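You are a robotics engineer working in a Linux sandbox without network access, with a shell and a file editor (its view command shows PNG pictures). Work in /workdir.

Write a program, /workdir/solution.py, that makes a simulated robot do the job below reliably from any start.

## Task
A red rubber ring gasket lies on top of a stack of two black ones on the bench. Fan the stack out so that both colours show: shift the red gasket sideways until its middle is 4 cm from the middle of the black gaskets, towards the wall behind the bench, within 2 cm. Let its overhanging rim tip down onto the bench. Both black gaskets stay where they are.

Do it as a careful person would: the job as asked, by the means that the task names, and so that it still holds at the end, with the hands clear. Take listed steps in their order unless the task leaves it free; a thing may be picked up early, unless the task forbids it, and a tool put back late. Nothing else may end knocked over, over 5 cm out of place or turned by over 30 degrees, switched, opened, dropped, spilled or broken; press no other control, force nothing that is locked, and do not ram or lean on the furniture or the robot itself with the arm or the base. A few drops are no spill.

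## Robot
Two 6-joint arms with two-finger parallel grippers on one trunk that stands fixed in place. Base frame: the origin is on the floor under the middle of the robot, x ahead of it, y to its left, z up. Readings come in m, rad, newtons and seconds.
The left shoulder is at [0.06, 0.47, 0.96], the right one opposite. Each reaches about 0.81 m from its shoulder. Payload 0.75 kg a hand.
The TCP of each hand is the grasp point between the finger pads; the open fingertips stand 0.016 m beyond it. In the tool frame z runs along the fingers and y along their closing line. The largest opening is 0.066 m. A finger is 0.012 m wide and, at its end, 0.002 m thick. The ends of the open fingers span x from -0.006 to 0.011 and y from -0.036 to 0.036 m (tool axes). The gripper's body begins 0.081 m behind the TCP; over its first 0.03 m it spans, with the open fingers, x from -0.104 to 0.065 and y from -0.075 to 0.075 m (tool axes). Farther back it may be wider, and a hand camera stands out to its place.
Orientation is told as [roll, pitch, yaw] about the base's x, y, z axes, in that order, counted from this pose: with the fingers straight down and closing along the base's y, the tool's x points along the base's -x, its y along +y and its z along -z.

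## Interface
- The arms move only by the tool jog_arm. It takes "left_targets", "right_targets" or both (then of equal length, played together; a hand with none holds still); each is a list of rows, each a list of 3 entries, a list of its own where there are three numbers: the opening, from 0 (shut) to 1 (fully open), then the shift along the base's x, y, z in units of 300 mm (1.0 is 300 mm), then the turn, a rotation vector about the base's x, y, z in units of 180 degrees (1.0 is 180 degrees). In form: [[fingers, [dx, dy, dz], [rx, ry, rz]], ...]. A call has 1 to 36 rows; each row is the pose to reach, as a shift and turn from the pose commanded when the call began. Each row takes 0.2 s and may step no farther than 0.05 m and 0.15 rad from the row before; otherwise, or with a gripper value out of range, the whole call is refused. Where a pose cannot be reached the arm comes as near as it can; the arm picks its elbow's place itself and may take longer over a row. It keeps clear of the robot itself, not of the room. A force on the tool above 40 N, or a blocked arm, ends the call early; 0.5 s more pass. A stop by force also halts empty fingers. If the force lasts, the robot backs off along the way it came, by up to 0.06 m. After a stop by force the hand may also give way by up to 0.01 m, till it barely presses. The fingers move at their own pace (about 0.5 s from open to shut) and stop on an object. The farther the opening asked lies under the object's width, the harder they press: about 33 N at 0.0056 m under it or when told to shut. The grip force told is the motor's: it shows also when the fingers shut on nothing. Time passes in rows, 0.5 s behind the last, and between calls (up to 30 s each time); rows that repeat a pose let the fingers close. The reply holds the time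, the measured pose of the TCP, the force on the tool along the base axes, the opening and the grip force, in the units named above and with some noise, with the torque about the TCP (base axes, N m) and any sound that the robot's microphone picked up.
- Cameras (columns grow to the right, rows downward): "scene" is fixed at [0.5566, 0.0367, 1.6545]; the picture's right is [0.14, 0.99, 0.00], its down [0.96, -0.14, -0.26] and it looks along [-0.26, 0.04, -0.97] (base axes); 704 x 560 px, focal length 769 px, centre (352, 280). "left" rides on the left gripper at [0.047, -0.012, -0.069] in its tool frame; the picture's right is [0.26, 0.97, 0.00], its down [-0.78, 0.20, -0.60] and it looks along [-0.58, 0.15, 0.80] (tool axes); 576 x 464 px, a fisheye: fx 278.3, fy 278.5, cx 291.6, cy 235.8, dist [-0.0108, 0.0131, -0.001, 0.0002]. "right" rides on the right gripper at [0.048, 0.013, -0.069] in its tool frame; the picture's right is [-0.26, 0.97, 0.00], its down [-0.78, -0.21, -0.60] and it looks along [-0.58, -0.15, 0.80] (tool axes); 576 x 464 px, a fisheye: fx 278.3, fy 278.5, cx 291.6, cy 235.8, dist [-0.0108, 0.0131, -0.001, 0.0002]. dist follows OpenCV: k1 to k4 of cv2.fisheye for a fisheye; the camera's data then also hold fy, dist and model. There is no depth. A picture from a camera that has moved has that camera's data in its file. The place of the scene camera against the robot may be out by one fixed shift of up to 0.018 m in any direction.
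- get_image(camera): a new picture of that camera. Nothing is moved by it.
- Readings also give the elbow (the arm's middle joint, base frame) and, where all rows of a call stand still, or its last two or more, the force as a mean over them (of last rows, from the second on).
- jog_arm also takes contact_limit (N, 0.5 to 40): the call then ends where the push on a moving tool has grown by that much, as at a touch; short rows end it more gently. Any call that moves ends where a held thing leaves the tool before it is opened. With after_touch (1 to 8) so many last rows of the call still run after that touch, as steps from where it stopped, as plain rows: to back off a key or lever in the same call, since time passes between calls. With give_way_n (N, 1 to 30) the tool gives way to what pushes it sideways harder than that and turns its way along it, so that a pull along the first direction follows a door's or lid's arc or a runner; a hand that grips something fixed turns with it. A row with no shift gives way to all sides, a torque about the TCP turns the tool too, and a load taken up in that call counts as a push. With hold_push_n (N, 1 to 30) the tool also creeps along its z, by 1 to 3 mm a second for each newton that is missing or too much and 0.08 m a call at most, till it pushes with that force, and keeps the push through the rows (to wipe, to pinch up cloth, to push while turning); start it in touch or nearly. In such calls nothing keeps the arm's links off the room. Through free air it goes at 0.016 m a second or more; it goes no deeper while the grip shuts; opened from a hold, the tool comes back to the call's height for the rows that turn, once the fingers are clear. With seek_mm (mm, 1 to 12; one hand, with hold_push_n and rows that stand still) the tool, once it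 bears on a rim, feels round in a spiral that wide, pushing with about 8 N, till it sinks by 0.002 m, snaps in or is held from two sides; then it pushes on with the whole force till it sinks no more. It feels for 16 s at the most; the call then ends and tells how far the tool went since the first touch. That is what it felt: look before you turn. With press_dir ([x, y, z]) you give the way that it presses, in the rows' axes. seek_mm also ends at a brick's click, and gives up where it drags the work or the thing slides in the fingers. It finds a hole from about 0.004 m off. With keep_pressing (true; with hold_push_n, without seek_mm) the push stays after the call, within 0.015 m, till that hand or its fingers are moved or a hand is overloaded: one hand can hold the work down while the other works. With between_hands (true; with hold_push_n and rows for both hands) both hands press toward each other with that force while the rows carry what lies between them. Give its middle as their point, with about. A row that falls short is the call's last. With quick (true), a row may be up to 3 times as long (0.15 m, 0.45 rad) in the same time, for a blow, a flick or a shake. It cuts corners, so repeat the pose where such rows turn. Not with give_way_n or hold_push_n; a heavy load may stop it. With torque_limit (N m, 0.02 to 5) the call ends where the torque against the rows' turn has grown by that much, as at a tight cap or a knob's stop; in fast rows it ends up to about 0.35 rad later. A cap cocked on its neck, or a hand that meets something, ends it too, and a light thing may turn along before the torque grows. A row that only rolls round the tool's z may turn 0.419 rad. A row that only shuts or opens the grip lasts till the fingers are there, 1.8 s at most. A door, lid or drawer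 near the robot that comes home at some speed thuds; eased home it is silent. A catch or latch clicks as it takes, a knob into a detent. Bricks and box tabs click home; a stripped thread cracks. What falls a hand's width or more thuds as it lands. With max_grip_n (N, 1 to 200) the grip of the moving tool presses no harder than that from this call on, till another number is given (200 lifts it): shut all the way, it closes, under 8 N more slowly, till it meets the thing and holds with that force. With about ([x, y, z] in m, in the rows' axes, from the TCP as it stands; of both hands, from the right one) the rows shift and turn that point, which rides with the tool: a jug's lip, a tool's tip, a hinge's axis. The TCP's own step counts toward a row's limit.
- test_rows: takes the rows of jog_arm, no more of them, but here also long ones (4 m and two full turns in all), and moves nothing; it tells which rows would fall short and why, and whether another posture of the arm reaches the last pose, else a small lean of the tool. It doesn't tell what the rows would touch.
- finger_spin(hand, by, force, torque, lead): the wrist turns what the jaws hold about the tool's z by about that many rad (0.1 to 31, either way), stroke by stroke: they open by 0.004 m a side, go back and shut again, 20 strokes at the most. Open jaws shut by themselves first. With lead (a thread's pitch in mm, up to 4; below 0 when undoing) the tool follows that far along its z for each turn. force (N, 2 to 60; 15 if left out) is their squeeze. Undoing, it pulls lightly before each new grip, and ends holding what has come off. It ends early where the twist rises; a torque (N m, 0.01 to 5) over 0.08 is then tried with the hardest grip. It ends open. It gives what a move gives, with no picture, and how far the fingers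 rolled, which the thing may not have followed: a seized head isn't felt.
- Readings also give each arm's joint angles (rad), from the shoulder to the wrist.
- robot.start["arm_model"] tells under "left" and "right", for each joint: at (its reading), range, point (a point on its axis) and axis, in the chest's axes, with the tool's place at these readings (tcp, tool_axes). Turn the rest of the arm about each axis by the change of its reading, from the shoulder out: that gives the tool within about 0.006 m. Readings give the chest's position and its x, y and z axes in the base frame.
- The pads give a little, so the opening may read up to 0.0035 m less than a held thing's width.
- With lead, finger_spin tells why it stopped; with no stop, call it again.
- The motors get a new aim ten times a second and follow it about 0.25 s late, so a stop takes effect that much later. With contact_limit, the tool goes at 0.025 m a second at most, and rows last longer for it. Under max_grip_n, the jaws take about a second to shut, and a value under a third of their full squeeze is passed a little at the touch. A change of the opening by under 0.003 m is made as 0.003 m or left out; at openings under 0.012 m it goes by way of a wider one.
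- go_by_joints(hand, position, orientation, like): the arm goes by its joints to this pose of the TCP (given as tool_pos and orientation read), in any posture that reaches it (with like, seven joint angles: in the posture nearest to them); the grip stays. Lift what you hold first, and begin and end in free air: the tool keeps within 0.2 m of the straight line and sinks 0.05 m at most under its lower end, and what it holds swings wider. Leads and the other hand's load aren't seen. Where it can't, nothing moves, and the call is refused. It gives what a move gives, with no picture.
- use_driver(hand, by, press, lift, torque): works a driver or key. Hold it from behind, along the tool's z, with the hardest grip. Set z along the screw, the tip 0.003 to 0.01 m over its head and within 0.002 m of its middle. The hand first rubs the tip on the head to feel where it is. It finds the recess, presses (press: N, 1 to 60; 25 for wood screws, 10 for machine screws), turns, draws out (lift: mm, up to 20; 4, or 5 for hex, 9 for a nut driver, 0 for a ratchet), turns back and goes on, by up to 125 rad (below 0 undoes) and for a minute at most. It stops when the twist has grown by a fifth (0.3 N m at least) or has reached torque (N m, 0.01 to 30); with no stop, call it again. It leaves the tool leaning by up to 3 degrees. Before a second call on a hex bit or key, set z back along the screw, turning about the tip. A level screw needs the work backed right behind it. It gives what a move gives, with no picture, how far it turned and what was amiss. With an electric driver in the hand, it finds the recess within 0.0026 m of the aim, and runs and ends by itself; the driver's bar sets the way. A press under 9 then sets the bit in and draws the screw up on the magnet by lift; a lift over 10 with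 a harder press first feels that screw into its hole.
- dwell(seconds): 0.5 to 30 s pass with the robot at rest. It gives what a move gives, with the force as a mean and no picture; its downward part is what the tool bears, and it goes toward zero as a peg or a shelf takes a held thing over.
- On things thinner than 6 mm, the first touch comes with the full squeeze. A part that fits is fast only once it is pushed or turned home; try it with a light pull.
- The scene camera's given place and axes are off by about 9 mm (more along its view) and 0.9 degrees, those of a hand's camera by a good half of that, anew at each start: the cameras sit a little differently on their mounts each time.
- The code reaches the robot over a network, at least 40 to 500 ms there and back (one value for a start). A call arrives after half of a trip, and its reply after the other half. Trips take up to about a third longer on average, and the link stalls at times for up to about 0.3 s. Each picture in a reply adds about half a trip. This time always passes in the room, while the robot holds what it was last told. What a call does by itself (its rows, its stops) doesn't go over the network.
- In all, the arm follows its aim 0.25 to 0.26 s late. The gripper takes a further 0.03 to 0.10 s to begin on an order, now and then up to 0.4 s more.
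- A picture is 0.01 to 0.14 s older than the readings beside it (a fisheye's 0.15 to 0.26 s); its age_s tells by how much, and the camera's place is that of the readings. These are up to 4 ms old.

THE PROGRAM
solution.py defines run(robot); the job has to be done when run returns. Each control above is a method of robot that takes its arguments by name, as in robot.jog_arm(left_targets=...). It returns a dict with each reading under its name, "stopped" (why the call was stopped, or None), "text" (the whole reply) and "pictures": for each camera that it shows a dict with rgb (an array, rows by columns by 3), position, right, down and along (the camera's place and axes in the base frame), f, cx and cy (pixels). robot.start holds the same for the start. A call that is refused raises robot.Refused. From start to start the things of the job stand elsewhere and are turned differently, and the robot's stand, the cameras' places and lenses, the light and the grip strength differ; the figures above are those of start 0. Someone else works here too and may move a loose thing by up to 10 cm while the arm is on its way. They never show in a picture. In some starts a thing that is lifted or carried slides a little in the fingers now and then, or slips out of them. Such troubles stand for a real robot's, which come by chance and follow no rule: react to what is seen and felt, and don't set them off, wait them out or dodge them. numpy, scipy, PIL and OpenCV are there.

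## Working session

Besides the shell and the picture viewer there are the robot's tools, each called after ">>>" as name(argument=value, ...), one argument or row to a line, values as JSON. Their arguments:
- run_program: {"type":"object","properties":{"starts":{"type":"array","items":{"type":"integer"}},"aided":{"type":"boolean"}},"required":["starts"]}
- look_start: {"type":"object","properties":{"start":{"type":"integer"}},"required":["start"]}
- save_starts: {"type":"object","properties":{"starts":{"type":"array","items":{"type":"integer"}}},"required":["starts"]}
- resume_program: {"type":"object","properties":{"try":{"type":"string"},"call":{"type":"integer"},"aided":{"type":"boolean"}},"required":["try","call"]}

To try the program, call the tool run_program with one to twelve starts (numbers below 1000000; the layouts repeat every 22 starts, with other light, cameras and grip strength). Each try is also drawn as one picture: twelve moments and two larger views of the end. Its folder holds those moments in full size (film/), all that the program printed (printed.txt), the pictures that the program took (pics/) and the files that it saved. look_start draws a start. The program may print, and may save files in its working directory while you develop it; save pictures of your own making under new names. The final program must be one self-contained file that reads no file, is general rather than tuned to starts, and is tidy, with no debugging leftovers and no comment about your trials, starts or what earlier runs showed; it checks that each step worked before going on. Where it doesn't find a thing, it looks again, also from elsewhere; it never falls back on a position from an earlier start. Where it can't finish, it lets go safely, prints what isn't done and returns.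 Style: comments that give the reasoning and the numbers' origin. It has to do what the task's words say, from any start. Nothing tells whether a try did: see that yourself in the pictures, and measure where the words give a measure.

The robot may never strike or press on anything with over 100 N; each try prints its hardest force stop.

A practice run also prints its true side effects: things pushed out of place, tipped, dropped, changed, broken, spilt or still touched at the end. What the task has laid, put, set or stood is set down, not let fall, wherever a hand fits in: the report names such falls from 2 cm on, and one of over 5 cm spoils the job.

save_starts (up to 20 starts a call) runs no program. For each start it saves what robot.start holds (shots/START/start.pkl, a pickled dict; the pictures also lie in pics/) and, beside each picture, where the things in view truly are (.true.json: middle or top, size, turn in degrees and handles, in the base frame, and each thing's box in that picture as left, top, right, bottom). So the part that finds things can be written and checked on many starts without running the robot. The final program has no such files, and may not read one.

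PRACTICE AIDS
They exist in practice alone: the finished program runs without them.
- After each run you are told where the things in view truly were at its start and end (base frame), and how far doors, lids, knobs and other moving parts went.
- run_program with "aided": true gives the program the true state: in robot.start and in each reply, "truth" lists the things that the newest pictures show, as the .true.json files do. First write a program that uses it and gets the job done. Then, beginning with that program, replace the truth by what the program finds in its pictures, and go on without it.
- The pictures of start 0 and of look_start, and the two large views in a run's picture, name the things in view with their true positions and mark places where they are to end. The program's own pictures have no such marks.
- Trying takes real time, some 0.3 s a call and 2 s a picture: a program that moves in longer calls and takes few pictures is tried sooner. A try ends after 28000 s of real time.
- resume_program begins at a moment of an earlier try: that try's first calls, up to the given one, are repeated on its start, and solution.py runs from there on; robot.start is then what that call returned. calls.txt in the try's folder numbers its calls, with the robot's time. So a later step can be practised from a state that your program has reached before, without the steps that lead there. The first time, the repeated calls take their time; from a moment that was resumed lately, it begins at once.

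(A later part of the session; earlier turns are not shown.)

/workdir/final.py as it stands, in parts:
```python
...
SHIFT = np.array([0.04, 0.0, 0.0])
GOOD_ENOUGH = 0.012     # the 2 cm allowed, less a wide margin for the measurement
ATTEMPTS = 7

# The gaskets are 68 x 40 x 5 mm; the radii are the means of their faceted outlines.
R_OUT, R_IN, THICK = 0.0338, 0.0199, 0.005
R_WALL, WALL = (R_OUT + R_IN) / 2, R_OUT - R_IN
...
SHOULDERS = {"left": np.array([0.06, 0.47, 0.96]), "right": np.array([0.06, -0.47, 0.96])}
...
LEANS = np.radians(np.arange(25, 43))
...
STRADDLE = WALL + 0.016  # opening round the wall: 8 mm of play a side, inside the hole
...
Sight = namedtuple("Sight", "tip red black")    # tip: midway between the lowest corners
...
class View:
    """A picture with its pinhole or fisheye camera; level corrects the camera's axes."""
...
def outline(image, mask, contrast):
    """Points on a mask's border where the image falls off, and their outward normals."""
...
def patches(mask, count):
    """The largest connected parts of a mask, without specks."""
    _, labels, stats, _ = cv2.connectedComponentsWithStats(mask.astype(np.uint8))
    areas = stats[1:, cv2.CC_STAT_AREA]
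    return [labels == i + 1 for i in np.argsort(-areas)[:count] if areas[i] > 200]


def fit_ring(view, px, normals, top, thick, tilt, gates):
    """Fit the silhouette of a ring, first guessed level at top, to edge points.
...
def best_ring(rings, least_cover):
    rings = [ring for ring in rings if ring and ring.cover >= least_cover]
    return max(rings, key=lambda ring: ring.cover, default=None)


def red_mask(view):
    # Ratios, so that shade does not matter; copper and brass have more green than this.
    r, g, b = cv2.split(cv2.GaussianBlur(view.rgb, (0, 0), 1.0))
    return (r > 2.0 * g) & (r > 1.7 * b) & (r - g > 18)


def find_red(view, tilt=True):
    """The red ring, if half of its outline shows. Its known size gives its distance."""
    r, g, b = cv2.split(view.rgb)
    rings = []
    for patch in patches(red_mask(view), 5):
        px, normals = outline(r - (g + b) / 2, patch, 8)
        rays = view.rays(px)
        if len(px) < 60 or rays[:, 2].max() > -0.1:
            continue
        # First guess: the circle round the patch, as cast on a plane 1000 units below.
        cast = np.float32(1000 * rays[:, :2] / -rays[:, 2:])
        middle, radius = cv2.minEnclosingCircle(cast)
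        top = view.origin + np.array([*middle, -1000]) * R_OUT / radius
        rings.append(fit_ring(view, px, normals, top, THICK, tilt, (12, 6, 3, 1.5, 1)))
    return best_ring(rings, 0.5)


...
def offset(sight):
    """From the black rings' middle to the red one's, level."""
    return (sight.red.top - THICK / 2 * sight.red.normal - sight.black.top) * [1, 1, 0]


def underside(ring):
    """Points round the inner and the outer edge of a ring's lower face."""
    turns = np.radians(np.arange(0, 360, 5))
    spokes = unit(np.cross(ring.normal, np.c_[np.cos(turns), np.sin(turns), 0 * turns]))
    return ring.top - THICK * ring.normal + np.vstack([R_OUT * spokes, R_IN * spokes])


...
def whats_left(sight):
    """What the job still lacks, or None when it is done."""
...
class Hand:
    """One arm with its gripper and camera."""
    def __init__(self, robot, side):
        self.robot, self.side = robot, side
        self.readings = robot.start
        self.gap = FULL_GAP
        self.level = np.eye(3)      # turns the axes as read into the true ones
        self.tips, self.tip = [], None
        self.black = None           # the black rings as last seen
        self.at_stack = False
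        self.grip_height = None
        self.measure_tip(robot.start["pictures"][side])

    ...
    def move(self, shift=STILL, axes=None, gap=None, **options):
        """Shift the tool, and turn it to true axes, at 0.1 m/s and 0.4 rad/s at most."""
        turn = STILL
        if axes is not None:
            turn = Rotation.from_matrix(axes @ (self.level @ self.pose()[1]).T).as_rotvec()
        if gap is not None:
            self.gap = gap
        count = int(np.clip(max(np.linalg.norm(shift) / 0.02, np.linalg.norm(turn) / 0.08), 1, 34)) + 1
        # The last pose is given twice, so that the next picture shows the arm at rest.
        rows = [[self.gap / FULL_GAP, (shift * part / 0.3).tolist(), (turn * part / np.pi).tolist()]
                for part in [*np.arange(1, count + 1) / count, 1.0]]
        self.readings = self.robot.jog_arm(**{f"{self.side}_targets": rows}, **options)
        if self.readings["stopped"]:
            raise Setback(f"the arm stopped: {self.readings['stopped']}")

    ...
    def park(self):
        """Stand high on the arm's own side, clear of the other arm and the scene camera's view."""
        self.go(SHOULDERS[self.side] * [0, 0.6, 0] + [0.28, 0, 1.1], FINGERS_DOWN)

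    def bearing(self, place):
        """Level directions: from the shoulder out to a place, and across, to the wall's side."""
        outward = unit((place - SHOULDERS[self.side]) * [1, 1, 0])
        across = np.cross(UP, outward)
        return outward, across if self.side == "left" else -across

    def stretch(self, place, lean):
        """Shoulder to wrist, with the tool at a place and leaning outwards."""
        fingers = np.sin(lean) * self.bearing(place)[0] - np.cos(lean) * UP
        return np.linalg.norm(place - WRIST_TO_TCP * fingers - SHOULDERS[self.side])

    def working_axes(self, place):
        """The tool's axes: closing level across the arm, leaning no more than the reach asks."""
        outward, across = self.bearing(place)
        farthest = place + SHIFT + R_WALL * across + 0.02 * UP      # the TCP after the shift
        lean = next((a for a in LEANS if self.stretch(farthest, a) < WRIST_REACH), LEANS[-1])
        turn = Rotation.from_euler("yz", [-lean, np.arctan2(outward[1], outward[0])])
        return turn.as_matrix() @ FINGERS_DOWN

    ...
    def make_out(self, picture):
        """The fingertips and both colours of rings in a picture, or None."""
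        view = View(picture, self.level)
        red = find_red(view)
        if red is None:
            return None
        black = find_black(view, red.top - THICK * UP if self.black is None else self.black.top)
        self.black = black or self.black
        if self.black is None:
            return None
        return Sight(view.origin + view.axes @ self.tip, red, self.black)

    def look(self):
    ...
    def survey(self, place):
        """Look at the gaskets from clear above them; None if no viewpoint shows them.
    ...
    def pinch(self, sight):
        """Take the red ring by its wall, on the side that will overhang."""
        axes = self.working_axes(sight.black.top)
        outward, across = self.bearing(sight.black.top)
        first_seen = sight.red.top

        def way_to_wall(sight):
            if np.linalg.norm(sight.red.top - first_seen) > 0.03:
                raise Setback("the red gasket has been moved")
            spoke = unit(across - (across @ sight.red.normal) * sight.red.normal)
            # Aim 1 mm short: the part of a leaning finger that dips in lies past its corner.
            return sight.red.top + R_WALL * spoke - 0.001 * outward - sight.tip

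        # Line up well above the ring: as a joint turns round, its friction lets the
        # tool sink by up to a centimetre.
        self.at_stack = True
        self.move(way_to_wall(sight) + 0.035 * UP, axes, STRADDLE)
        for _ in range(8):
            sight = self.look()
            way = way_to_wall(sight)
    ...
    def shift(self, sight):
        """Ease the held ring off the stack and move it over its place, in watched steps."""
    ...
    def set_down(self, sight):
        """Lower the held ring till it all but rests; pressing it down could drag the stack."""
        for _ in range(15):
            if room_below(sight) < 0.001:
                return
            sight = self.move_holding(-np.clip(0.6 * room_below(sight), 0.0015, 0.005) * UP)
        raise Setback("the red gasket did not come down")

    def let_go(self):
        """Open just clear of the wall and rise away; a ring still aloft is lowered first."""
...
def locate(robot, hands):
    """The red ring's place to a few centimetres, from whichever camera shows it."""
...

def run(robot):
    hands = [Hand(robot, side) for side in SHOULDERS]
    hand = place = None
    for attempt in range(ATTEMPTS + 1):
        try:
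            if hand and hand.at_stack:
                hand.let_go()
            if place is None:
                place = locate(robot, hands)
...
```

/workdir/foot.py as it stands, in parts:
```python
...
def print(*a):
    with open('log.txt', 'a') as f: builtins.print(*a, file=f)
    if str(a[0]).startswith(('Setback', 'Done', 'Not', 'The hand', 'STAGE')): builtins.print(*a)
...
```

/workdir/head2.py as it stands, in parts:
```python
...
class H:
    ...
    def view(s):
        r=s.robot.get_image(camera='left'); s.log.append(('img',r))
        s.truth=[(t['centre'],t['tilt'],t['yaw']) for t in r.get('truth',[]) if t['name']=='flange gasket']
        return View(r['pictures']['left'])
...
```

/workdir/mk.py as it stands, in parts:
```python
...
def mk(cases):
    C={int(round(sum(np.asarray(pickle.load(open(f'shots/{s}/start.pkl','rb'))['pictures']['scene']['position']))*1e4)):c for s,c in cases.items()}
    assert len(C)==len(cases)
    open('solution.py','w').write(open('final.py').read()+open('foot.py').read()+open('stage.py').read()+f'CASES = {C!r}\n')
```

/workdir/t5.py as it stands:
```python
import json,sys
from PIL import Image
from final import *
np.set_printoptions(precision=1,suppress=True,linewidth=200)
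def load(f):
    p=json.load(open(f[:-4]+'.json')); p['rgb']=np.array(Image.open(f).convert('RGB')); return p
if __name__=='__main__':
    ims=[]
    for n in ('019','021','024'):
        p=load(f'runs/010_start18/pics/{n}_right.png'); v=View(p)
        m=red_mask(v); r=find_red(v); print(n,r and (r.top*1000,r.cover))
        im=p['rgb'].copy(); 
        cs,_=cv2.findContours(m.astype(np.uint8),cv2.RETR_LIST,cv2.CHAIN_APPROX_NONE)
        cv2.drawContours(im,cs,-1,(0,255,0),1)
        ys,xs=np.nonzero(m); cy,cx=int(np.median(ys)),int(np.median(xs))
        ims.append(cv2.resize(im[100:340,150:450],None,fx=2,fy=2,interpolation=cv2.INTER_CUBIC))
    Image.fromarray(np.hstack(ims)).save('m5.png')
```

View /workdir/m5.png

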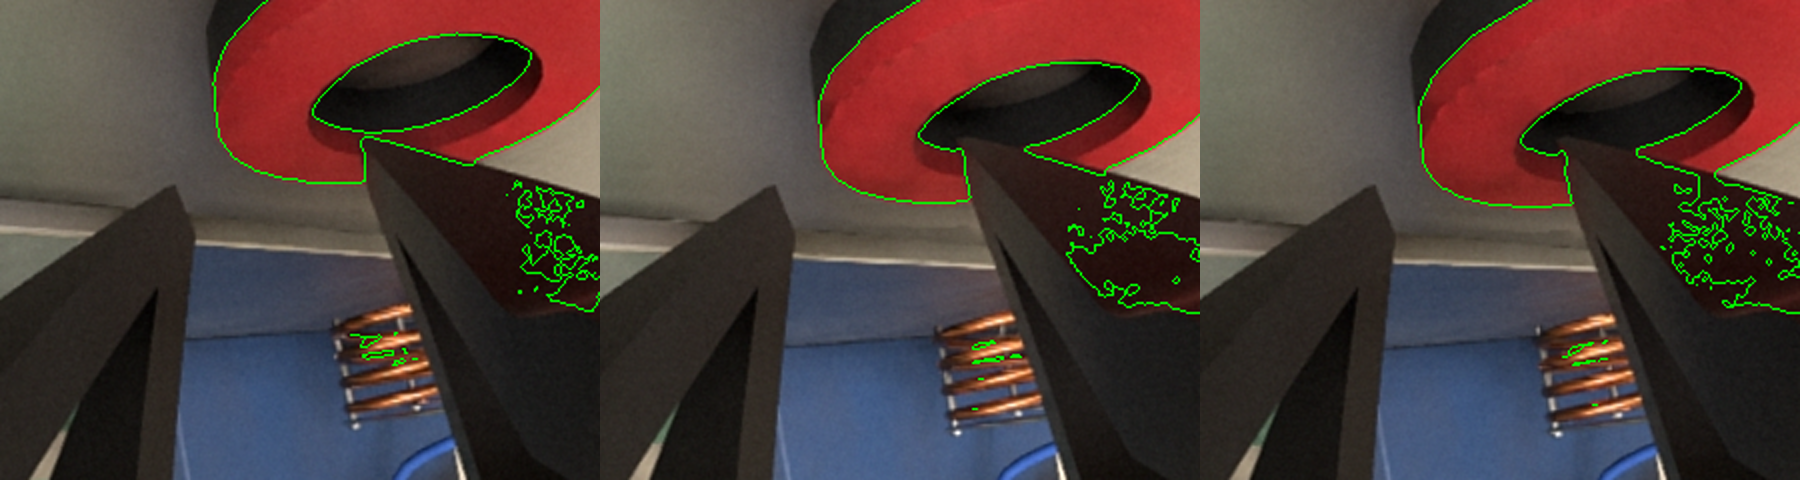

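```bash
cd /workdir && cp final.py final_v1.py && python - <<'E'
s=open('final.py').read()
old='''    r, g, b = cv2.split(view.rgb)
    rings = []
    for patch in patches(red_mask(view), 5):
        px, normals = outline(r - (g + b) / 2, patch, 8)
'''
new='''    redness = view.rgb @ np.float32([1, -0.5, -0.5])
    rings = []
    for patch in patches(red_mask(view), 5):
        # The ring's glow on a finger is a sixth as red as its face; its shaded wall, a third.
        px, normals = outline(redness, patch, np.percentile(redness[patch], 90) / 5)
'''
assert old in s
open('final.py','w').write(s.replace(old,new))
E
cat > t6.py <<'E'
import glob,sys
import numpy as np
from multiprocessing import Pool
import final, final_v1
from t5 import load
def one(f):
    p=load(f); tilt='scene' not in f
    a=final_v1.find_red(final_v1.View(p),tilt); b=final.find_red(final.View(p),tilt)
    return f,a,b
if __name__=='__main__':
    fs=sorted(glob.glob('runs/00[789]*/pics/*.png')+glob.glob('runs/010*/pics/*.png')+glob.glob('shots/*/pics/*.png'))
    print(len(fs))
    with Pool(4) as P: R=P.map(one,fs)
    d=[]
    for f,a,b in R:
        if (a is None)!=(b is None): print(f,a and a.cover,b and b.cover)
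        elif a:
            e=np.linalg.norm(a.top-b.top)*1000; d.append((e,b.cover-a.cover))
            if e>0.3 or abs(a.cover-b.cover)>0.1: print(f,'%.2f'%e,'%.2f %.2f'%(a.cover,b.cover))
    d=np.array(d); print(len(d),np.percentile(d,[1,50,90,99],axis=0))
E
nproc; OMP_NUM_THREADS=1 python t6.py
python - <<'E'
from t5 import *
p=load('runs/010_start18/pics/024_right.png'); red=p['rgb'].astype(np.float32)@np.float32([1,-.5,-.5])
print('face',red[120:130,290:300].mean(),'wall',red[150:155,422:426].mean(),red[167:169,340:346].mean(),'glow',red[225:235,410:430].mean())
E
```

```text
2
764
runs/007_start1/pics/047_left.png 0.03 0.76 0.64
runs/007_start1/pics/049_left.png 0.03 0.76 0.64
runs/007_start1/pics/052_left.png 0.03 0.76 0.64
runs/007_start1/pics/054_left.png 0.03 0.78 0.67
runs/007_start2/pics/056_left.png 0.03 0.81 0.69
runs/007_start2/pics/059_left.png 0.03 0.81 0.67
runs/007_start2/pics/061_left.png 0.03 0.81 0.65
runs/007_start2/pics/063_left.png 0.02 0.81 0.65
runs/007_start2/pics/066_left.png 0.03 0.79 0.65
runs/007_start2/pics/068_left.png 0.02 0.78 0.65
runs/007_start2/pics/070_left.png 0.02 0.81 0.65
runs/007_start2/pics/073_left.png 0.03 0.82 0.65
runs/007_start3/pics/055_left.png 0.03 0.81 0.68
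runs/008_start2/pics/037_left.png 0.02 0.78 0.67
runs/008_start2/pics/040_left.png 0.02 0.79 0.67
runs/008_start2/pics/042_left.png 0.02 0.78 0.65
runs/008_start2/pics/044_left.png 0.03 0.78 0.65
runs/008_start2/pics/047_left.png 0.02 0.76 0.64
runs/008_start3/pics/056_left.png 0.03 0.79 0.68
runs/009_start10/pics/031_left.png 0.03 0.78 0.67
runs/009_start10/pics/033_left.png 0.03 0.76 0.65
runs/009_start10/pics/036_left.png 0.04 0.76 0.64
runs/009_start10/pics/038_left.png 0.04 0.76 0.64
runs/009_start10/pics/040_left.png 0.03 0.76 0.64
runs/009_start10/pics/043_left.png 0.04 0.76 0.64
runs/009_start11/pics/026_left.png 0.01 0.79 0.68
runs/009_start11/pics/040_left.png 0.02 0.79 0.68
runs/009_start12/pics/026_left.png 0.02 0.81 0.69
runs/009_start12/pics/035_left.png 0.03 0.83 0.68
runs/009_start12/pics/040_left.png 0.02 0.83 0.69
runs/009_start12/pics/042_left.png 0.03 0.83 0.71
runs/009_start12/pics/044_left.png 0.03 0.82 0.67
runs/009_start12/pics/047_left.png 0.04 0.83 0.67
runs/009_start12/pics/049_left.png 0.04 0.83 0.67
runs/009_start12/pics/051_left.png 0.04 0.82 0.65
runs/009_start12/pics/054_left.png 0.06 0.83 0.67
runs/009_start6/pics/024_left.png 0.00 0.79 0.68
runs/009_start6/pics/038_left.png 0.02 0.81 0.68
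runs/009_start6/pics/040_left.png 0.02 0.79 0.65
runs/009_start6/pics/042_left.png 0.02 0.81 0.65
runs/009_start6/pics/045_left.png 0.02 0.79 0.65
runs/009_start6/pics/047_left.png 0.03 0.79 0.65
runs/009_start6/pics/049_left.png 0.03 0.81 0.65
runs/009_start7/pics/040_left.png 0.04 0.79 0.68
runs/009_start7/pics/047_left.png 0.04 0.79 0.67
runs/009_start7/pics/049_left.png 0.04 0.79 0.65
runs/009_start7/pics/052_left.png 0.03 0.79 0.64
runs/009_start7/pics/054_left.png 0.03 0.79 0.65
runs/009_start7/pics/056_left.png 0.04 0.79 0.65
runs/009_start7/pics/059_left.png 0.05 0.79 0.65
runs/009_start7/pics/061_left.png 0.03 0.79 0.65
runs/009_start8/pics/039_left.png 0.03 0.83 0.72
runs/009_start8/pics/041_left.png 0.04 0.83 0.67
runs/009_start8/pics/043_left.png 0.04 0.83 0.68
runs/009_start8/pics/046_left.png 0.04 0.83 0.71
runs/009_start8/pics/048_left.png 0.04 0.83 0.68
runs/009_start8/pics/050_left.png 0.04 0.82 0.65
runs/010_start13/pics/121_left.png 0.03 0.79 0.68
runs/010_start14/pics/095_left.png 0.03 0.96 0.85
runs/010_start14/pics/100_left.png 0.01 0.82 0.69
runs/010_start14/pics/118_left.png 0.03 0.78 0.62
runs/010_start14/pics/121_left.png 0.01 0.85 0.65
runs/010_start14/pics/123_left.png 0.02 0.85 0.65
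runs/010_start14/pics/157_left.png 0.02 0.85 0.72
runs/010_start14/pics/159_left.png 0.03 0.85 0.72
runs/010_start14/pics/161_left.png 0.03 0.85 0.72
runs/010_start15/pics/033_left.png 0.04 0.81 0.69
runs/010_start15/pics/036_left.png 0.04 0.79 0.65
runs/010_start15/pics/038_left.png 0.05 0.79 0.68
runs/010_start15/pics/040_left.png 0.06 0.79 0.65
runs/010_start15/pics/045_left.png 0.05 0.79 0.68
runs/010_start15/pics/047_left.png 0.05 0.79 0.65
runs/010_start15/pics/057_left.png 0.04 0.81 0.68
runs/010_start15/pics/083_left.png 0.37 0.93 0.90
runs/010_start15/pics/119_left.png 0.05 0.79 0.67
runs/010_start15/pics/121_left.png 0.04 0.79 0.67
runs/010_start15/pics/123_left.png 0.04 0.79 0.67
runs/010_start15/pics/128_left.png 0.04 0.78 0.67
runs/010_start15/pics/130_left.png 0.04 0.79 0.68
runs/010_start15/pics/132_left.png 0.04 0.79 0.68
runs/010_start15/pics/135_left.png 0.04 0.79 0.68
runs/010_start15/pics/137_left.png 0.04 0.79 0.68
runs/010_start15/pics/139_left.png 0.03 0.78 0.67
runs/010_start15/pics/144_left.png 0.03 0.79 0.68
runs/010_start15/pics/146_left.png 0.04 0.79 0.67
runs/010_start15/pics/148_left.png 0.05 0.79 0.68
runs/010_start15/pics/150_left.png 0.03 0.79 0.68
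runs/010_start15/pics/153_left.png 0.04 0.79 0.67
runs/010_start15/pics/155_left.png 0.02 0.78 0.67
runs/010_start15/pics/157_left.png 0.04 0.78 0.67
runs/010_start15/pics/159_left.png 0.03 0.78 0.65
runs/010_start15/pics/162_left.png 0.03 0.78 0.67
runs/010_start15/pics/164_left.png 0.03 0.79 0.68
runs/010_start15/pics/166_left.png 0.03 0.79 0.67
runs/010_start15/pics/168_left.png 0.03 0.79 0.68
runs/010_start15/pics/171_left.png 0.03 0.79 0.65
runs/010_start15/pics/173_left.png 0.04 0.79 0.67
runs/010_start15/pics/175_left.png 0.04 0.79 0.67
runs/010_start15/pics/177_left.png 0.03 0.78 0.65
runs/010_start15/pics/179_left.png 0.04 0.79 0.67
runs/010_start16/pics/046_left.png 0.02 0.75 0.64
runs/010_start17/pics/052_left.png 0.03 0.82 0.69
runs/010_start17/pics/054_left.png 0.04 0.82 0.68
runs/010_start17/pics/057_left.png 0.03 0.82 0.68
runs/010_start17/pics/059_left.png 0.03 0.82 0.68
runs/010_start17/pics/061_left.png 0.03 0.82 0.68
runs/010_start17/pics/064_left.png 0.04 0.82 0.69
runs/010_start18/pics/068_left.png 0.02 0.78 0.67
runs/010_start18/pics/070_left.png 0.02 0.78 0.67
runs/010_start18/pics/072_left.png 0.02 0.76 0.65
707 [[ 0.  -0.2]
 [ 0.  -0. ]
 [ 0.   0. ]
 [ 0.1  0. ]]
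face 119.705 wall 41.4 2.9583333 glow 20.745
```

```bash
cd /workdir && cp final_v1.py final.py && python - <<'E'
s=open('final.py').read()
old=s[s.index('    r, g, b = cv2.split(view.rgb)\n    rings = []'):s.index('    return best_ring(rings, 0.5)')]
new='''    redness = view.rgb @ np.float32([1, -0.5, -0.5])
    rings = []
    for patch in patches(red_mask(view), 5):
        px, normals = outline(redness, patch, 8)
        # The ring's glow on a finger can join the patch, but is only a sixth as red.
        strong = patch & (redness > np.percentile(redness[patch], 90) / 3)
        rays = view.rays(np.argwhere(strong)[:, ::-1])
        if len(px) < 60 or rays[:, 2].max() > -0.1:
            continue
        # First guess: the circle round the patch, as cast on a plane 1000 units below.
        cast = np.float32(1000 * rays[:, :2] / -rays[:, 2:])
        middle, radius = cv2.minEnclosingCircle(cast)
        top = view.origin + np.array([*middle, -1000]) * R_OUT / radius
        rings.append(fit_ring(view, px, normals, top, THICK, tilt, (12, 6, 3, 1.5, 1)))
'''
open('final.py','w').write(s.replace(old,new))
E
OMP_NUM_THREADS=1 python t6.py
```

```text
764
runs/010_start18/pics/024_right.png None 0.8333333333333334
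runs/010_start18/pics/025_right.png None 0.8333333333333334
707 [[0. 0.]
 [0. 0.]
 [0. 0.]
 [0. 0.]]
```

```bash
cd /workdir && for d in runs/00[89]_* runs/010_*; do f=$d/log.txt; [ -f $f ] || f=$d/printed.txt; echo "== $d"; awk '/survey/{s=1} /pinch|park/{s=0} s&&/depth|no sight/{last=$0} !s&&last{print last; last=""}' $f | sed -E 's/ +/ /g; s/head.*black \[[^]]*\]//' | cut -c1-150; done
```

```text
== runs/008_start2
 depth -70.10 out -61.0 across -16.8 off [ 0.4 -0.6]  cover 1.00 0.40 
 depth -42.39 out -108.8 across -46.1 off [40.7 -1.4]  cover 0.97 0.69 
== runs/008_start3
 depth -77.28 out -71.7 across -34.9 off [ 0.4 -0.4]  cover 1.00 0.39 
 depth -55.37 out -107.4 across -53.6 off [41. -1.1]  cover 0.99 0.74 
== runs/008_start4
 depth -57.61 out -85.3 across -47.6 off [-0.2 0. ]  cover 1.00 0.42 
 depth -55.45 out -113.9 across -48.9 off [40.4 -0.4]  cover 0.96 0.72 
== runs/008_start5
 depth -53.15 out -68.0 across -45.1 off [ 0.5 -0.3]  cover 1.00 0.40 
 depth -32.56 out -127.2 across -54.0 off [41.8 -1.2]  cover 0.96 0.75 
== runs/009_start10
 depth -69.23 out -88.8 across -56.2 off [-0. -0.1]  cover 1.00 0.40 
 depth -42.61 out -125.2 across -71.6 off [41.6 -1.6]  cover 0.94 0.69 
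== runs/009_start11
 depth -81.88 out -78.8 across -52.9 off [ 0.2 -0.4]  cover 1.00 0.40 
 depth -42.11 out -140.9 across -68.4 off [42.5 -2. ]  cover 0.79 0.75 
== runs/009_start12
 depth -45.41 out -95.6 across -45.3 off [ 0. -0.1]  cover 1.00 0.40 
 depth -53.88 out -129.9 across -80.5 off [43.5 -2.7]  cover 0.96 0.76 
== runs/009_start6
 depth -73.67 out -97.5 across -58.3 off [-0.1 -0.2]  cover 1.00 0.39 
 depth -50.67 out -136.2 across -68.1 off [42. -2.5]  cover 0.93 0.71 
== runs/009_start7
 depth -33.82 out -84.0 across -49.5 off [ 0.1 -0.1]  cover 1.00 0.43 
 depth -48.71 out -127.8 across -67.5 off [42.6 -1.8]  cover 0.97 0.74 
== runs/009_start8
 depth -52.15 out -100.6 across -47.5 off [ 0.1 -0.2]  cover 1.00 0.40 
 depth -50.28 out -115.7 across -69.8 off [42.9 -2.5]  cover 0.88 0.75 
== runs/009_start9
 depth -107.36 out -25.3 across -26.8 off [-5. -3.]  cover 1.00 0.22 
 depth -52.21 out -127.2 across -64.6 off [42.4 -1.5]  cover 0.94 0.71 
== runs/010_start13
 depth -34.50 out -79.2 across -35.6 off [-0.1 -0.1]  cover 1.00 0.42 
 depth -66.61 out -104.1 across -39.4 off [ 6.6 -3.3]  cover 0.99 0.40 
 depth -63.98 out -105.2 across -51.3 off [21.5 -2.7]  cover 1.00 0.35 
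 depth -49.89 out -104.9 across -56.0 off [40.1 -1.7]  cover 0.99 0.69 
== runs/010_start14
 depth -61.57 out -90.4 across -38.0 off [-0.1 -0.1]  cover 1.00 0.42 
 depth -85.11 out -51.5 across -60.6 off [-10.4 40.7]  cover 1.00 0.64 
 depth -68.20 out -92.0 across -42.3 off [-12.9 43.7]  cover 1.00 0.40 
 depth -86.51 out -82.7 across -98.0 off [19.4 88.8]  cover 0.97 1.00 
 depth -56.62 out -176.3 across -5.1 off [46.1 -8.4]  cover 0.81 0.32 
== runs/010_start15
 depth -97.02 out -28.9 across -24.1 off [ 0.4 -0.2]  cover 1.00 0.31 
 depth -77.14 out -130.0 across 51.8 off [-29.6 -93.6]  cover 0.68 1.00 
 depth -91.18 out -111.1 across -15.4 off [-30.8 -91.4]  cover 0.94 1.00 
 depth -36.06 out -89.6 across -145.7 off [42.9 0.6]  cover 0.65 0.69 
== runs/010_start16
 depth -65.78 out -190.9 across -41.6 off [ 0.9 -1.1]  cover 0.94 0.25 
 depth -41.26 out -130.1 across -62.5 off [41.1 -0.6]  cover 0.93 0.69 
== runs/010_start17
 depth -71.78 out -112.7 across -25.2 off [ 0.3 -0.5]  cover 1.00 0.40 
 depth -54.90 out -125.0 across -82.0 off [41. -1.6]  cover 0.94 0.68 
== runs/010_start18
 depth -124.57 out -37.1 across -21.9 off [6.6 7.1]  cover 0.88 0.24 
 depth -108.52 out -38.8 across -36.2 off [ 0.3 -0.1]  cover 1.00 0.29 
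 depth -50.63 out -130.6 across -78.1 off [41.4 -0.6]  cover 0.96 0.71 
```

```bash
cd /workdir && ls shots/3 shots/3/pics; python - <<'E'
import json,glob
j=json.load(open(sorted(glob.glob('shots/3/pics/*scene*.true.json'))[0]))
print(json.dumps(j)[:1500])
E
```

```text
shots/3:
pics
start.pkl

shots/3/pics:
000_left.json
000_left.png
000_left.true.json
000_right.json
000_right.png
000_right.true.json
000_scene.json
000_scene.png
000_scene.true.json
{"time_s": 0.0, "things": [{"name": "flange gasket", "centre": [0.46, 0.05, 0.913], "size": [0.068, 0.065, 0.005], "yaw": 90.0, "tilt": 0, "foot_top_z": [0.91, 0.915], "box": [270, 361, 342, 433]}, {"name": "refrigeration bench", "top": [0.398, -0.01, 0.9], "size": [1.44, 0.22], "yaw": -90.0}, {"name": "filter drier", "centre": [0.402, 0.289, 0.911], "size": [0.11, 0.024, 0.024], "yaw": -100.0, "tilt": 22, "foot_top_z": [0.895, 0.927], "box": [501, 464, 589, 560]}, {"name": "flange gasket", "centre": [0.46, 0.05, 0.908], "size": [0.068, 0.065, 0.005], "yaw": 90.0, "tilt": 0, "foot_top_z": [0.905, 0.91], "box": [285, 376, 337, 433]}, {"name": "flange gasket", "centre": [0.46, 0.05, 0.902], "size": [0.068, 0.065, 0.005], "yaw": 90.0, "tilt": 0, "foot_top_z": [0.9, 0.905], "box": [286, 377, 340, 434]}, {"name": "refrigerant valve", "centre": [0.66, 0.219, 1.1], "handles": [[0.66, 0.204, 1.1]], "moves": "turns", "axis": [-1.0, 0.0, 0.0], "pivot": [0.68, 0.24, 1.1], "now": -0.0, "shut_open": [0.0, 90.0]}, {"name": "used pump impeller", "centre": [0.533, -0.21, 0.907], "size": [0.06, 0.06, 0.015], "yaw": 165.0, "tilt": 0, "foot_top_z": [0.9, 0.915], "box": [25, 258, 89, 319]}, {"name": "vacuum valve", "centre": [0.66, 0.4, 1.122], "handles": [[0.66, 0.4, 1.136]], "moves": "turns", "axis": [-1.0, 0.0, 0.0], "pivot": [0.68, 0.4, 1.1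], "now": -0.0, "shut_open": [0.0, 90.0]}, {"name": "copper drawer", "centre": [0.442, 0.37, 0.723], "handles": [[0.264, 0.37, 0.747]], "moves": "slides",
```

```bash
cd /workdir && python - <<'E'
from PIL import Image
import glob
ims=[Image.open(sorted(glob.glob(f'shots/{s}/pics/*scene.png'))[0]).convert('RGB').resize((352,280)) for s in range(20)]
W=Image.new('RGB',(352*5,280*4))
for i,im in enumerate(ims): W.paste(im,(352*(i%5),280*(i//5)))
W.save('m6.png')
E
```

```text
(no output)
```

View /workdir/m6.png

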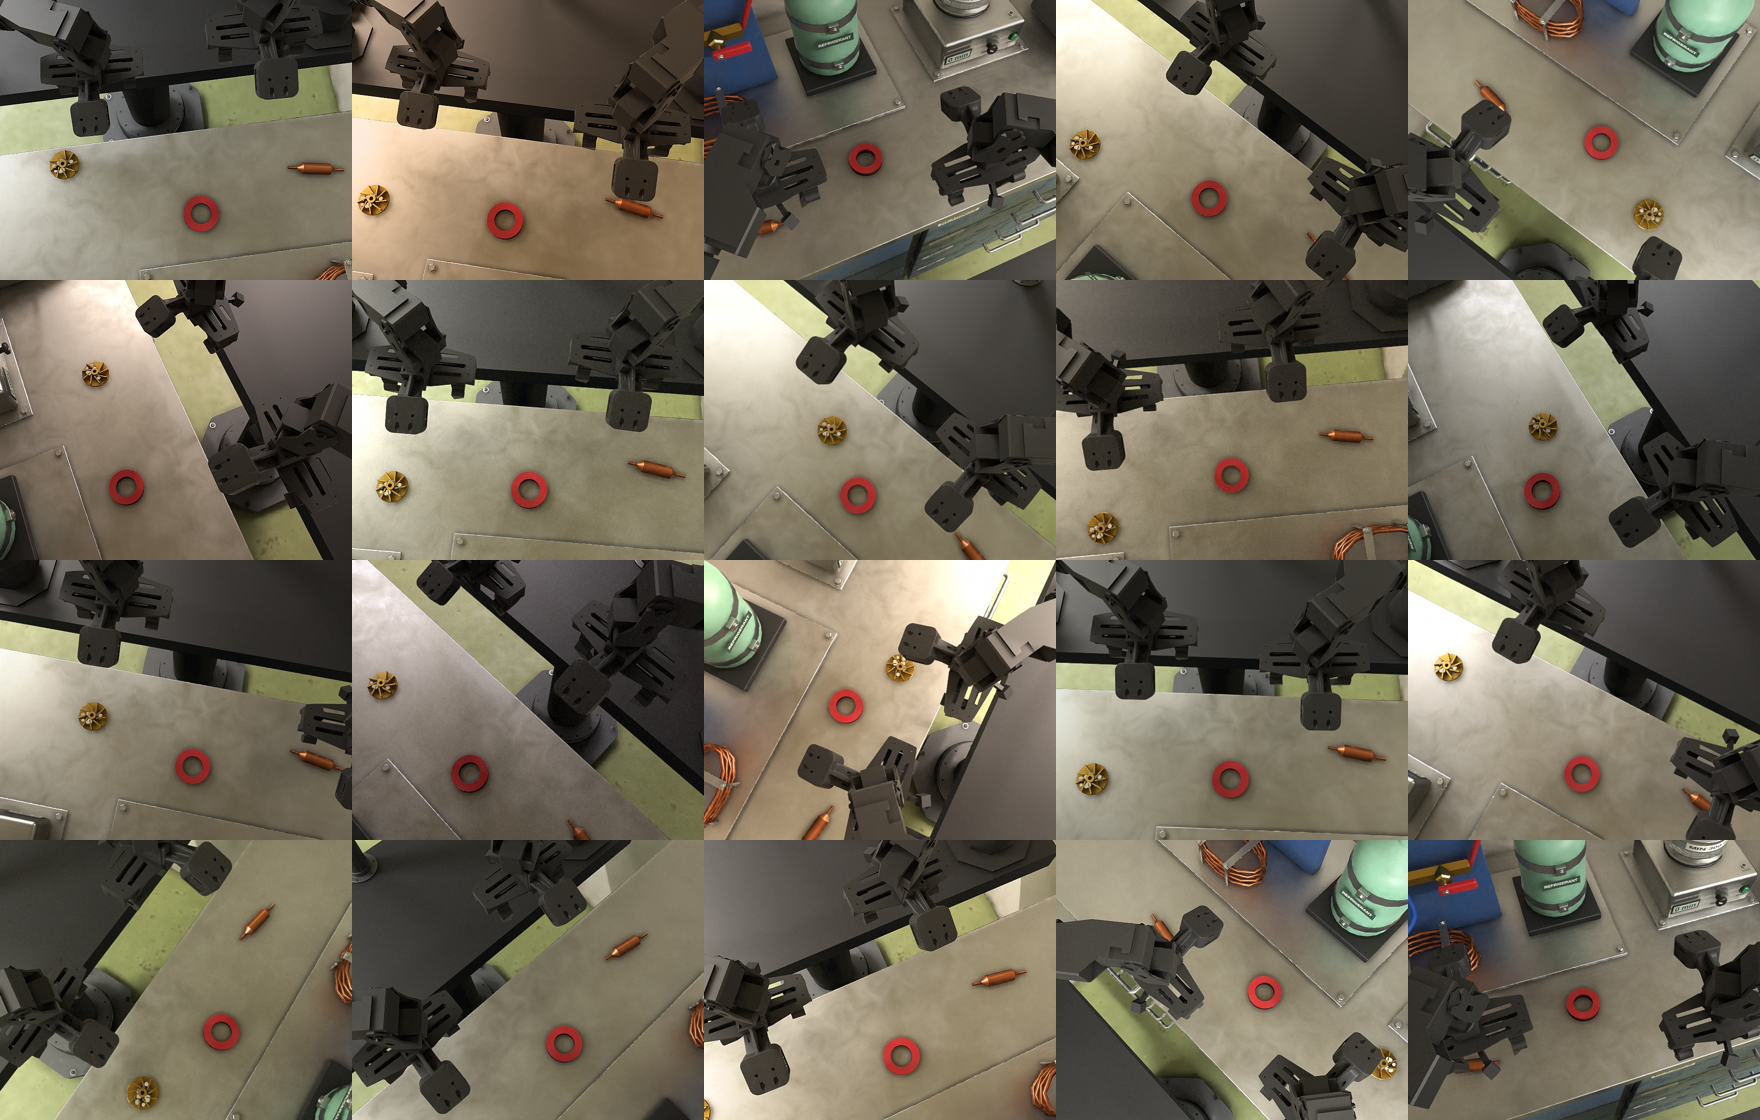

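```bash
cd /workdir && python - <<'E'
import json,glob
for s in range(20):
    j=json.load(open(f'shots/{s}/pics/000_scene.true.json'))
    T=j['things']
    b=[t for t in T if 'bench' in t['name']]; g=[t for t in T if 'gasket' in t['name']][0]
    o={t['name'][:10]:[round(t['centre'][i]-g['centre'][i],3) for i in (0,1)] for t in T if t['name'] in('filter drier','used pump impeller')}
    print(s,[(x['top'],x['yaw']) for x in b][:1],g['centre'],o)
E
```

```text
0 [([0.448, 0.04, 0.9], -90.0)] [0.51, 0.1, 0.913] {'used pump ': [-0.133, -0.26], 'filter dri': [-0.058, 0.239]}
1 [([0.398, -0.01, 0.9], -90.0)] [0.46, 0.05, 0.913] {'filter dri': [-0.058, 0.239], 'used pump ': [-0.004, -0.26]}
2 [([0.398, -0.01, 0.9], -90.0)] [0.46, 0.05, 0.913] {'filter dri': [-0.058, 0.239]}
3 [([0.398, -0.01, 0.9], -90.0)] [0.46, 0.05, 0.913] {'filter dri': [-0.058, 0.239], 'used pump ': [0.073, -0.26]}
4 [([0.448, 0.04, 0.9], -90.0)] [0.51, 0.1, 0.913] {'used pump ': [-0.062, -0.16], 'filter dri': [-0.058, 0.239]}
5 [([0.448, 0.04, 0.9], -90.0)] [0.51, 0.1, 0.913] {'used pump ': [-0.024, -0.26], 'filter dri': [-0.058, 0.239]}
6 [([0.398, -0.01, 0.9], -90.0)] [0.46, 0.05, 0.913] {'used pump ': [0.013, -0.26], 'filter dri': [-0.058, 0.239]}
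7 [([0.398, -0.01, 0.9], -90.0)] [0.46, 0.05, 0.913] {'filter dri': [-0.058, 0.239], 'used pump ': [-0.062, -0.124]}
8 [([0.398, -0.01, 0.9], -90.0)] [0.46, 0.05, 0.913] {'used pump ': [0.079, -0.26], 'filter dri': [-0.058, 0.239]}
9 [([0.448, 0.04, 0.9], -90.0)] [0.51, 0.1, 0.913] {'filter dri': [-0.058, 0.239], 'used pump ': [-0.062, -0.119]}
10 [([0.398, -0.01, 0.9], -90.0)] [0.46, 0.05, 0.913] {'filter dri': [-0.058, 0.239], 'used pump ': [-0.062, -0.218]}
11 [([0.448, 0.04, 0.9], -90.0)] [0.51, 0.1, 0.913] {'used pump ': [0.003, -0.26], 'filter dri': [-0.058, 0.239]}
12 [([0.398, -0.01, 0.9], -90.0)] [0.46, 0.05, 0.913] {'used pump ': [-0.062, -0.122], 'filter dri': [-0.058, 0.239]}
13 [([0.398, -0.01, 0.9], -90.0)] [0.46, 0.05, 0.913] {'filter dri': [-0.058, 0.239], 'used pump ': [0.008, -0.26]}
14 [([0.398, -0.01, 0.9], -90.0)] [0.46, 0.05, 0.913] {'filter dri': [-0.058, 0.239], 'used pump ': [-0.062, -0.349]}
15 [([0.448, 0.04, 0.9], -90.0)] [0.51, 0.1, 0.913] {'used pump ': [-0.062, -0.174], 'filter dri': [-0.058, 0.239]}
16 [([0.398, -0.01, 0.9], -90.0)] [0.46, 0.05, 0.913] {'filter dri': [-0.058, 0.239], 'used pump ': [-0.062, -0.431]}
17 [([0.398, -0.01, 0.9], -90.0)] [0.46, 0.05, 0.913] {'used pump ': [-0.062, -0.386], 'filter dri': [-0.058, 0.239]}
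18 [([0.398, -0.01, 0.9], -90.0)] [0.46, 0.05, 0.913] {'filter dri': [-0.058, 0.239], 'used pump ': [0.06, -0.26]}
19 [([0.398, -0.01, 0.9], -90.0)] [0.46, 0.05, 0.913] {'filter dri': [-0.058, 0.239], 'used pump ': [-0.062, -0.444]}
```

```bash
cd /workdir && python - <<'E'
s=open('final.py').read()
def rep(old,new):
    global s
    assert s.count(old)==1,old
    s=s.replace(old,new)

rep('''ATTEMPTS = 7
''','''ROUNDS = 12             # of looking and, where something is lacking, mending it
OFF_CENTRE = 0.04       # farther from where the hand's camera is aimed, fingers hide the rings
''')

rep('''def underside(ring):''','''def middle(sight):
    return (sight.red.top + sight.black.top) / 2


def underside(ring):''')

rep('''        self.black = None           # the black rings as last seen
''','''        self.black = None           # the black rings as last seen
        self.sight = None           # all that was last seen
''')

rep('''        return Sight(view.origin + view.axes @ self.tip, red, self.black)
''','''        self.sight = Sight(view.origin + view.axes @ self.tip, red, self.black)
        return self.sight
''')

rep('''        first_seen = sight.red.top

''','''        first_seen = sight.red.top
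        # A ring that lies on the bench close by the stack leaves no room for a finger
        # between the two, and is taken by its other side.
        finger = first_seen + (R_WALL + STRADDLE / 2) * across - sight.black.top
        if finger[2] < 0 and np.linalg.norm(finger[:2]) < R_OUT + 0.015:
            across = -across

''')

old=s[s.index('def run(robot):'):]
new='''def choose_hand(hands, place, in_use):
    """The hand with the shorter reach to a place, once the other is out of its way."""
    # The hand in use is only given up for one that is nearer by 3 cm.
    nearer, farther = sorted(hands, key=lambda h: h.stretch(place, LEANS[0]) - 0.03 * (h is in_use))
    if nearer is not in_use:
        farther.park()
    return nearer


def run(robot):
    hands = [Hand(robot, side) for side in SHOULDERS]
    hand = place = None
    # Every round begins with a fresh look, so the next round checks this one's work.
    for rounds_left in reversed(range(ROUNDS)):
        try:
            if hand and hand.at_stack:
                hand.let_go()
                place = middle(hand.sight)
            if place is None:
                place = locate(robot, hands)
            hand = choose_hand(hands, place, hand)
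            sight = hand.survey(place)
            aimed_at, place = place, sight and middle(sight)
            if sight is None or np.linalg.norm((place - aimed_at)[:2]) > OFF_CENTRE:
                lacking = "the gaskets could not be made out well"
                continue
            lacking = whats_left(sight)
            if lacking is None or rounds_left == 0:
                break
            hand.set_down(hand.shift(hand.pinch(sight)))
        except (Setback, robot.Refused) as setback:
            lacking = str(setback)
            print(f"Setback: {lacking}.")
    if lacking:
        print(f"Not done: {lacking}.")
    else:
        x, y, _ = 1000 * offset(sight)
        print(f"Done: the red gasket lies {x:.0f} mm towards the wall from the black ones and "
              f"{abs(y):.0f} mm aside, with its rim on the bench.")
    try:
        if hand:
            if hand.at_stack:
                hand.let_go()
            hand.park()
    except (Setback, robot.Refused) as setback:
        print(f"The hand is not parked: {setback}.")
'''
s=s.replace(old,new)
open('final.py','w').write(s)
E
awk 'length>100{print FILENAME": "FNR": "length}' final.py; python -m pyflakes final.py 2>/dev/null; python -c "import final"
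python - <<'E'
from final import *
for p in ([0.46,0.05,0.913],[0.51,0.1,0.913]):
    class R: pass
    h=Hand.__new__(Hand); h.side='left'; print(h.bearing(np.array(p)))
E
```

```text
final.py: 372: 103
(array([ 0.68965517, -0.72413793, -0.        ]), array([ 0.72413793,  0.68965517, -0.        ]))
(array([ 0.77242549, -0.6351054 , -0.        ]), array([ 0.6351054 ,  0.77242549, -0.        ]))
```

```bash
cd /workdir && python - <<'E'
s=open('final.py').read()
def rep(old,new):
    global s
    assert s.count(old)==1,old
    s=s.replace(old,new)
rep('''        count = int(np.clip(max(np.linalg.norm(shift) / 0.02, np.linalg.norm(turn) / 0.08), 1, 34)) + 1
''','''        steps = max(np.linalg.norm(shift) / 0.02, np.linalg.norm(turn) / 0.08)
        count = int(np.clip(steps, 1, 34)) + 1      # a call takes 36 rows
''')
rep('''        axes = self.working_axes(sight.black.top)
        outward, across = self.bearing(sight.black.top)
        first_seen = sight.red.top
''','''        first_seen = sight.red.top
        # The tool keeps one lean throughout, so it must suit the farther end of the shift.
        site = max(sight.black.top, first_seen - SHIFT,
                   key=lambda place: self.stretch(place + SHIFT, LEANS[0]))
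        axes = self.working_axes(site)
        outward, across = self.bearing(site)
''')
open('final.py','w').write(s)
E
python -c "from mk import mk; mk({13:('red',(-0.058,-0.055,0)),18:('place',(0,-0.1,0)),6:('red',(0.0,-0.1,0)),11:('red',(0.02,-0.095,0)),19:('none',)})"; python -c "import solution"
```

```text
(no output)
```

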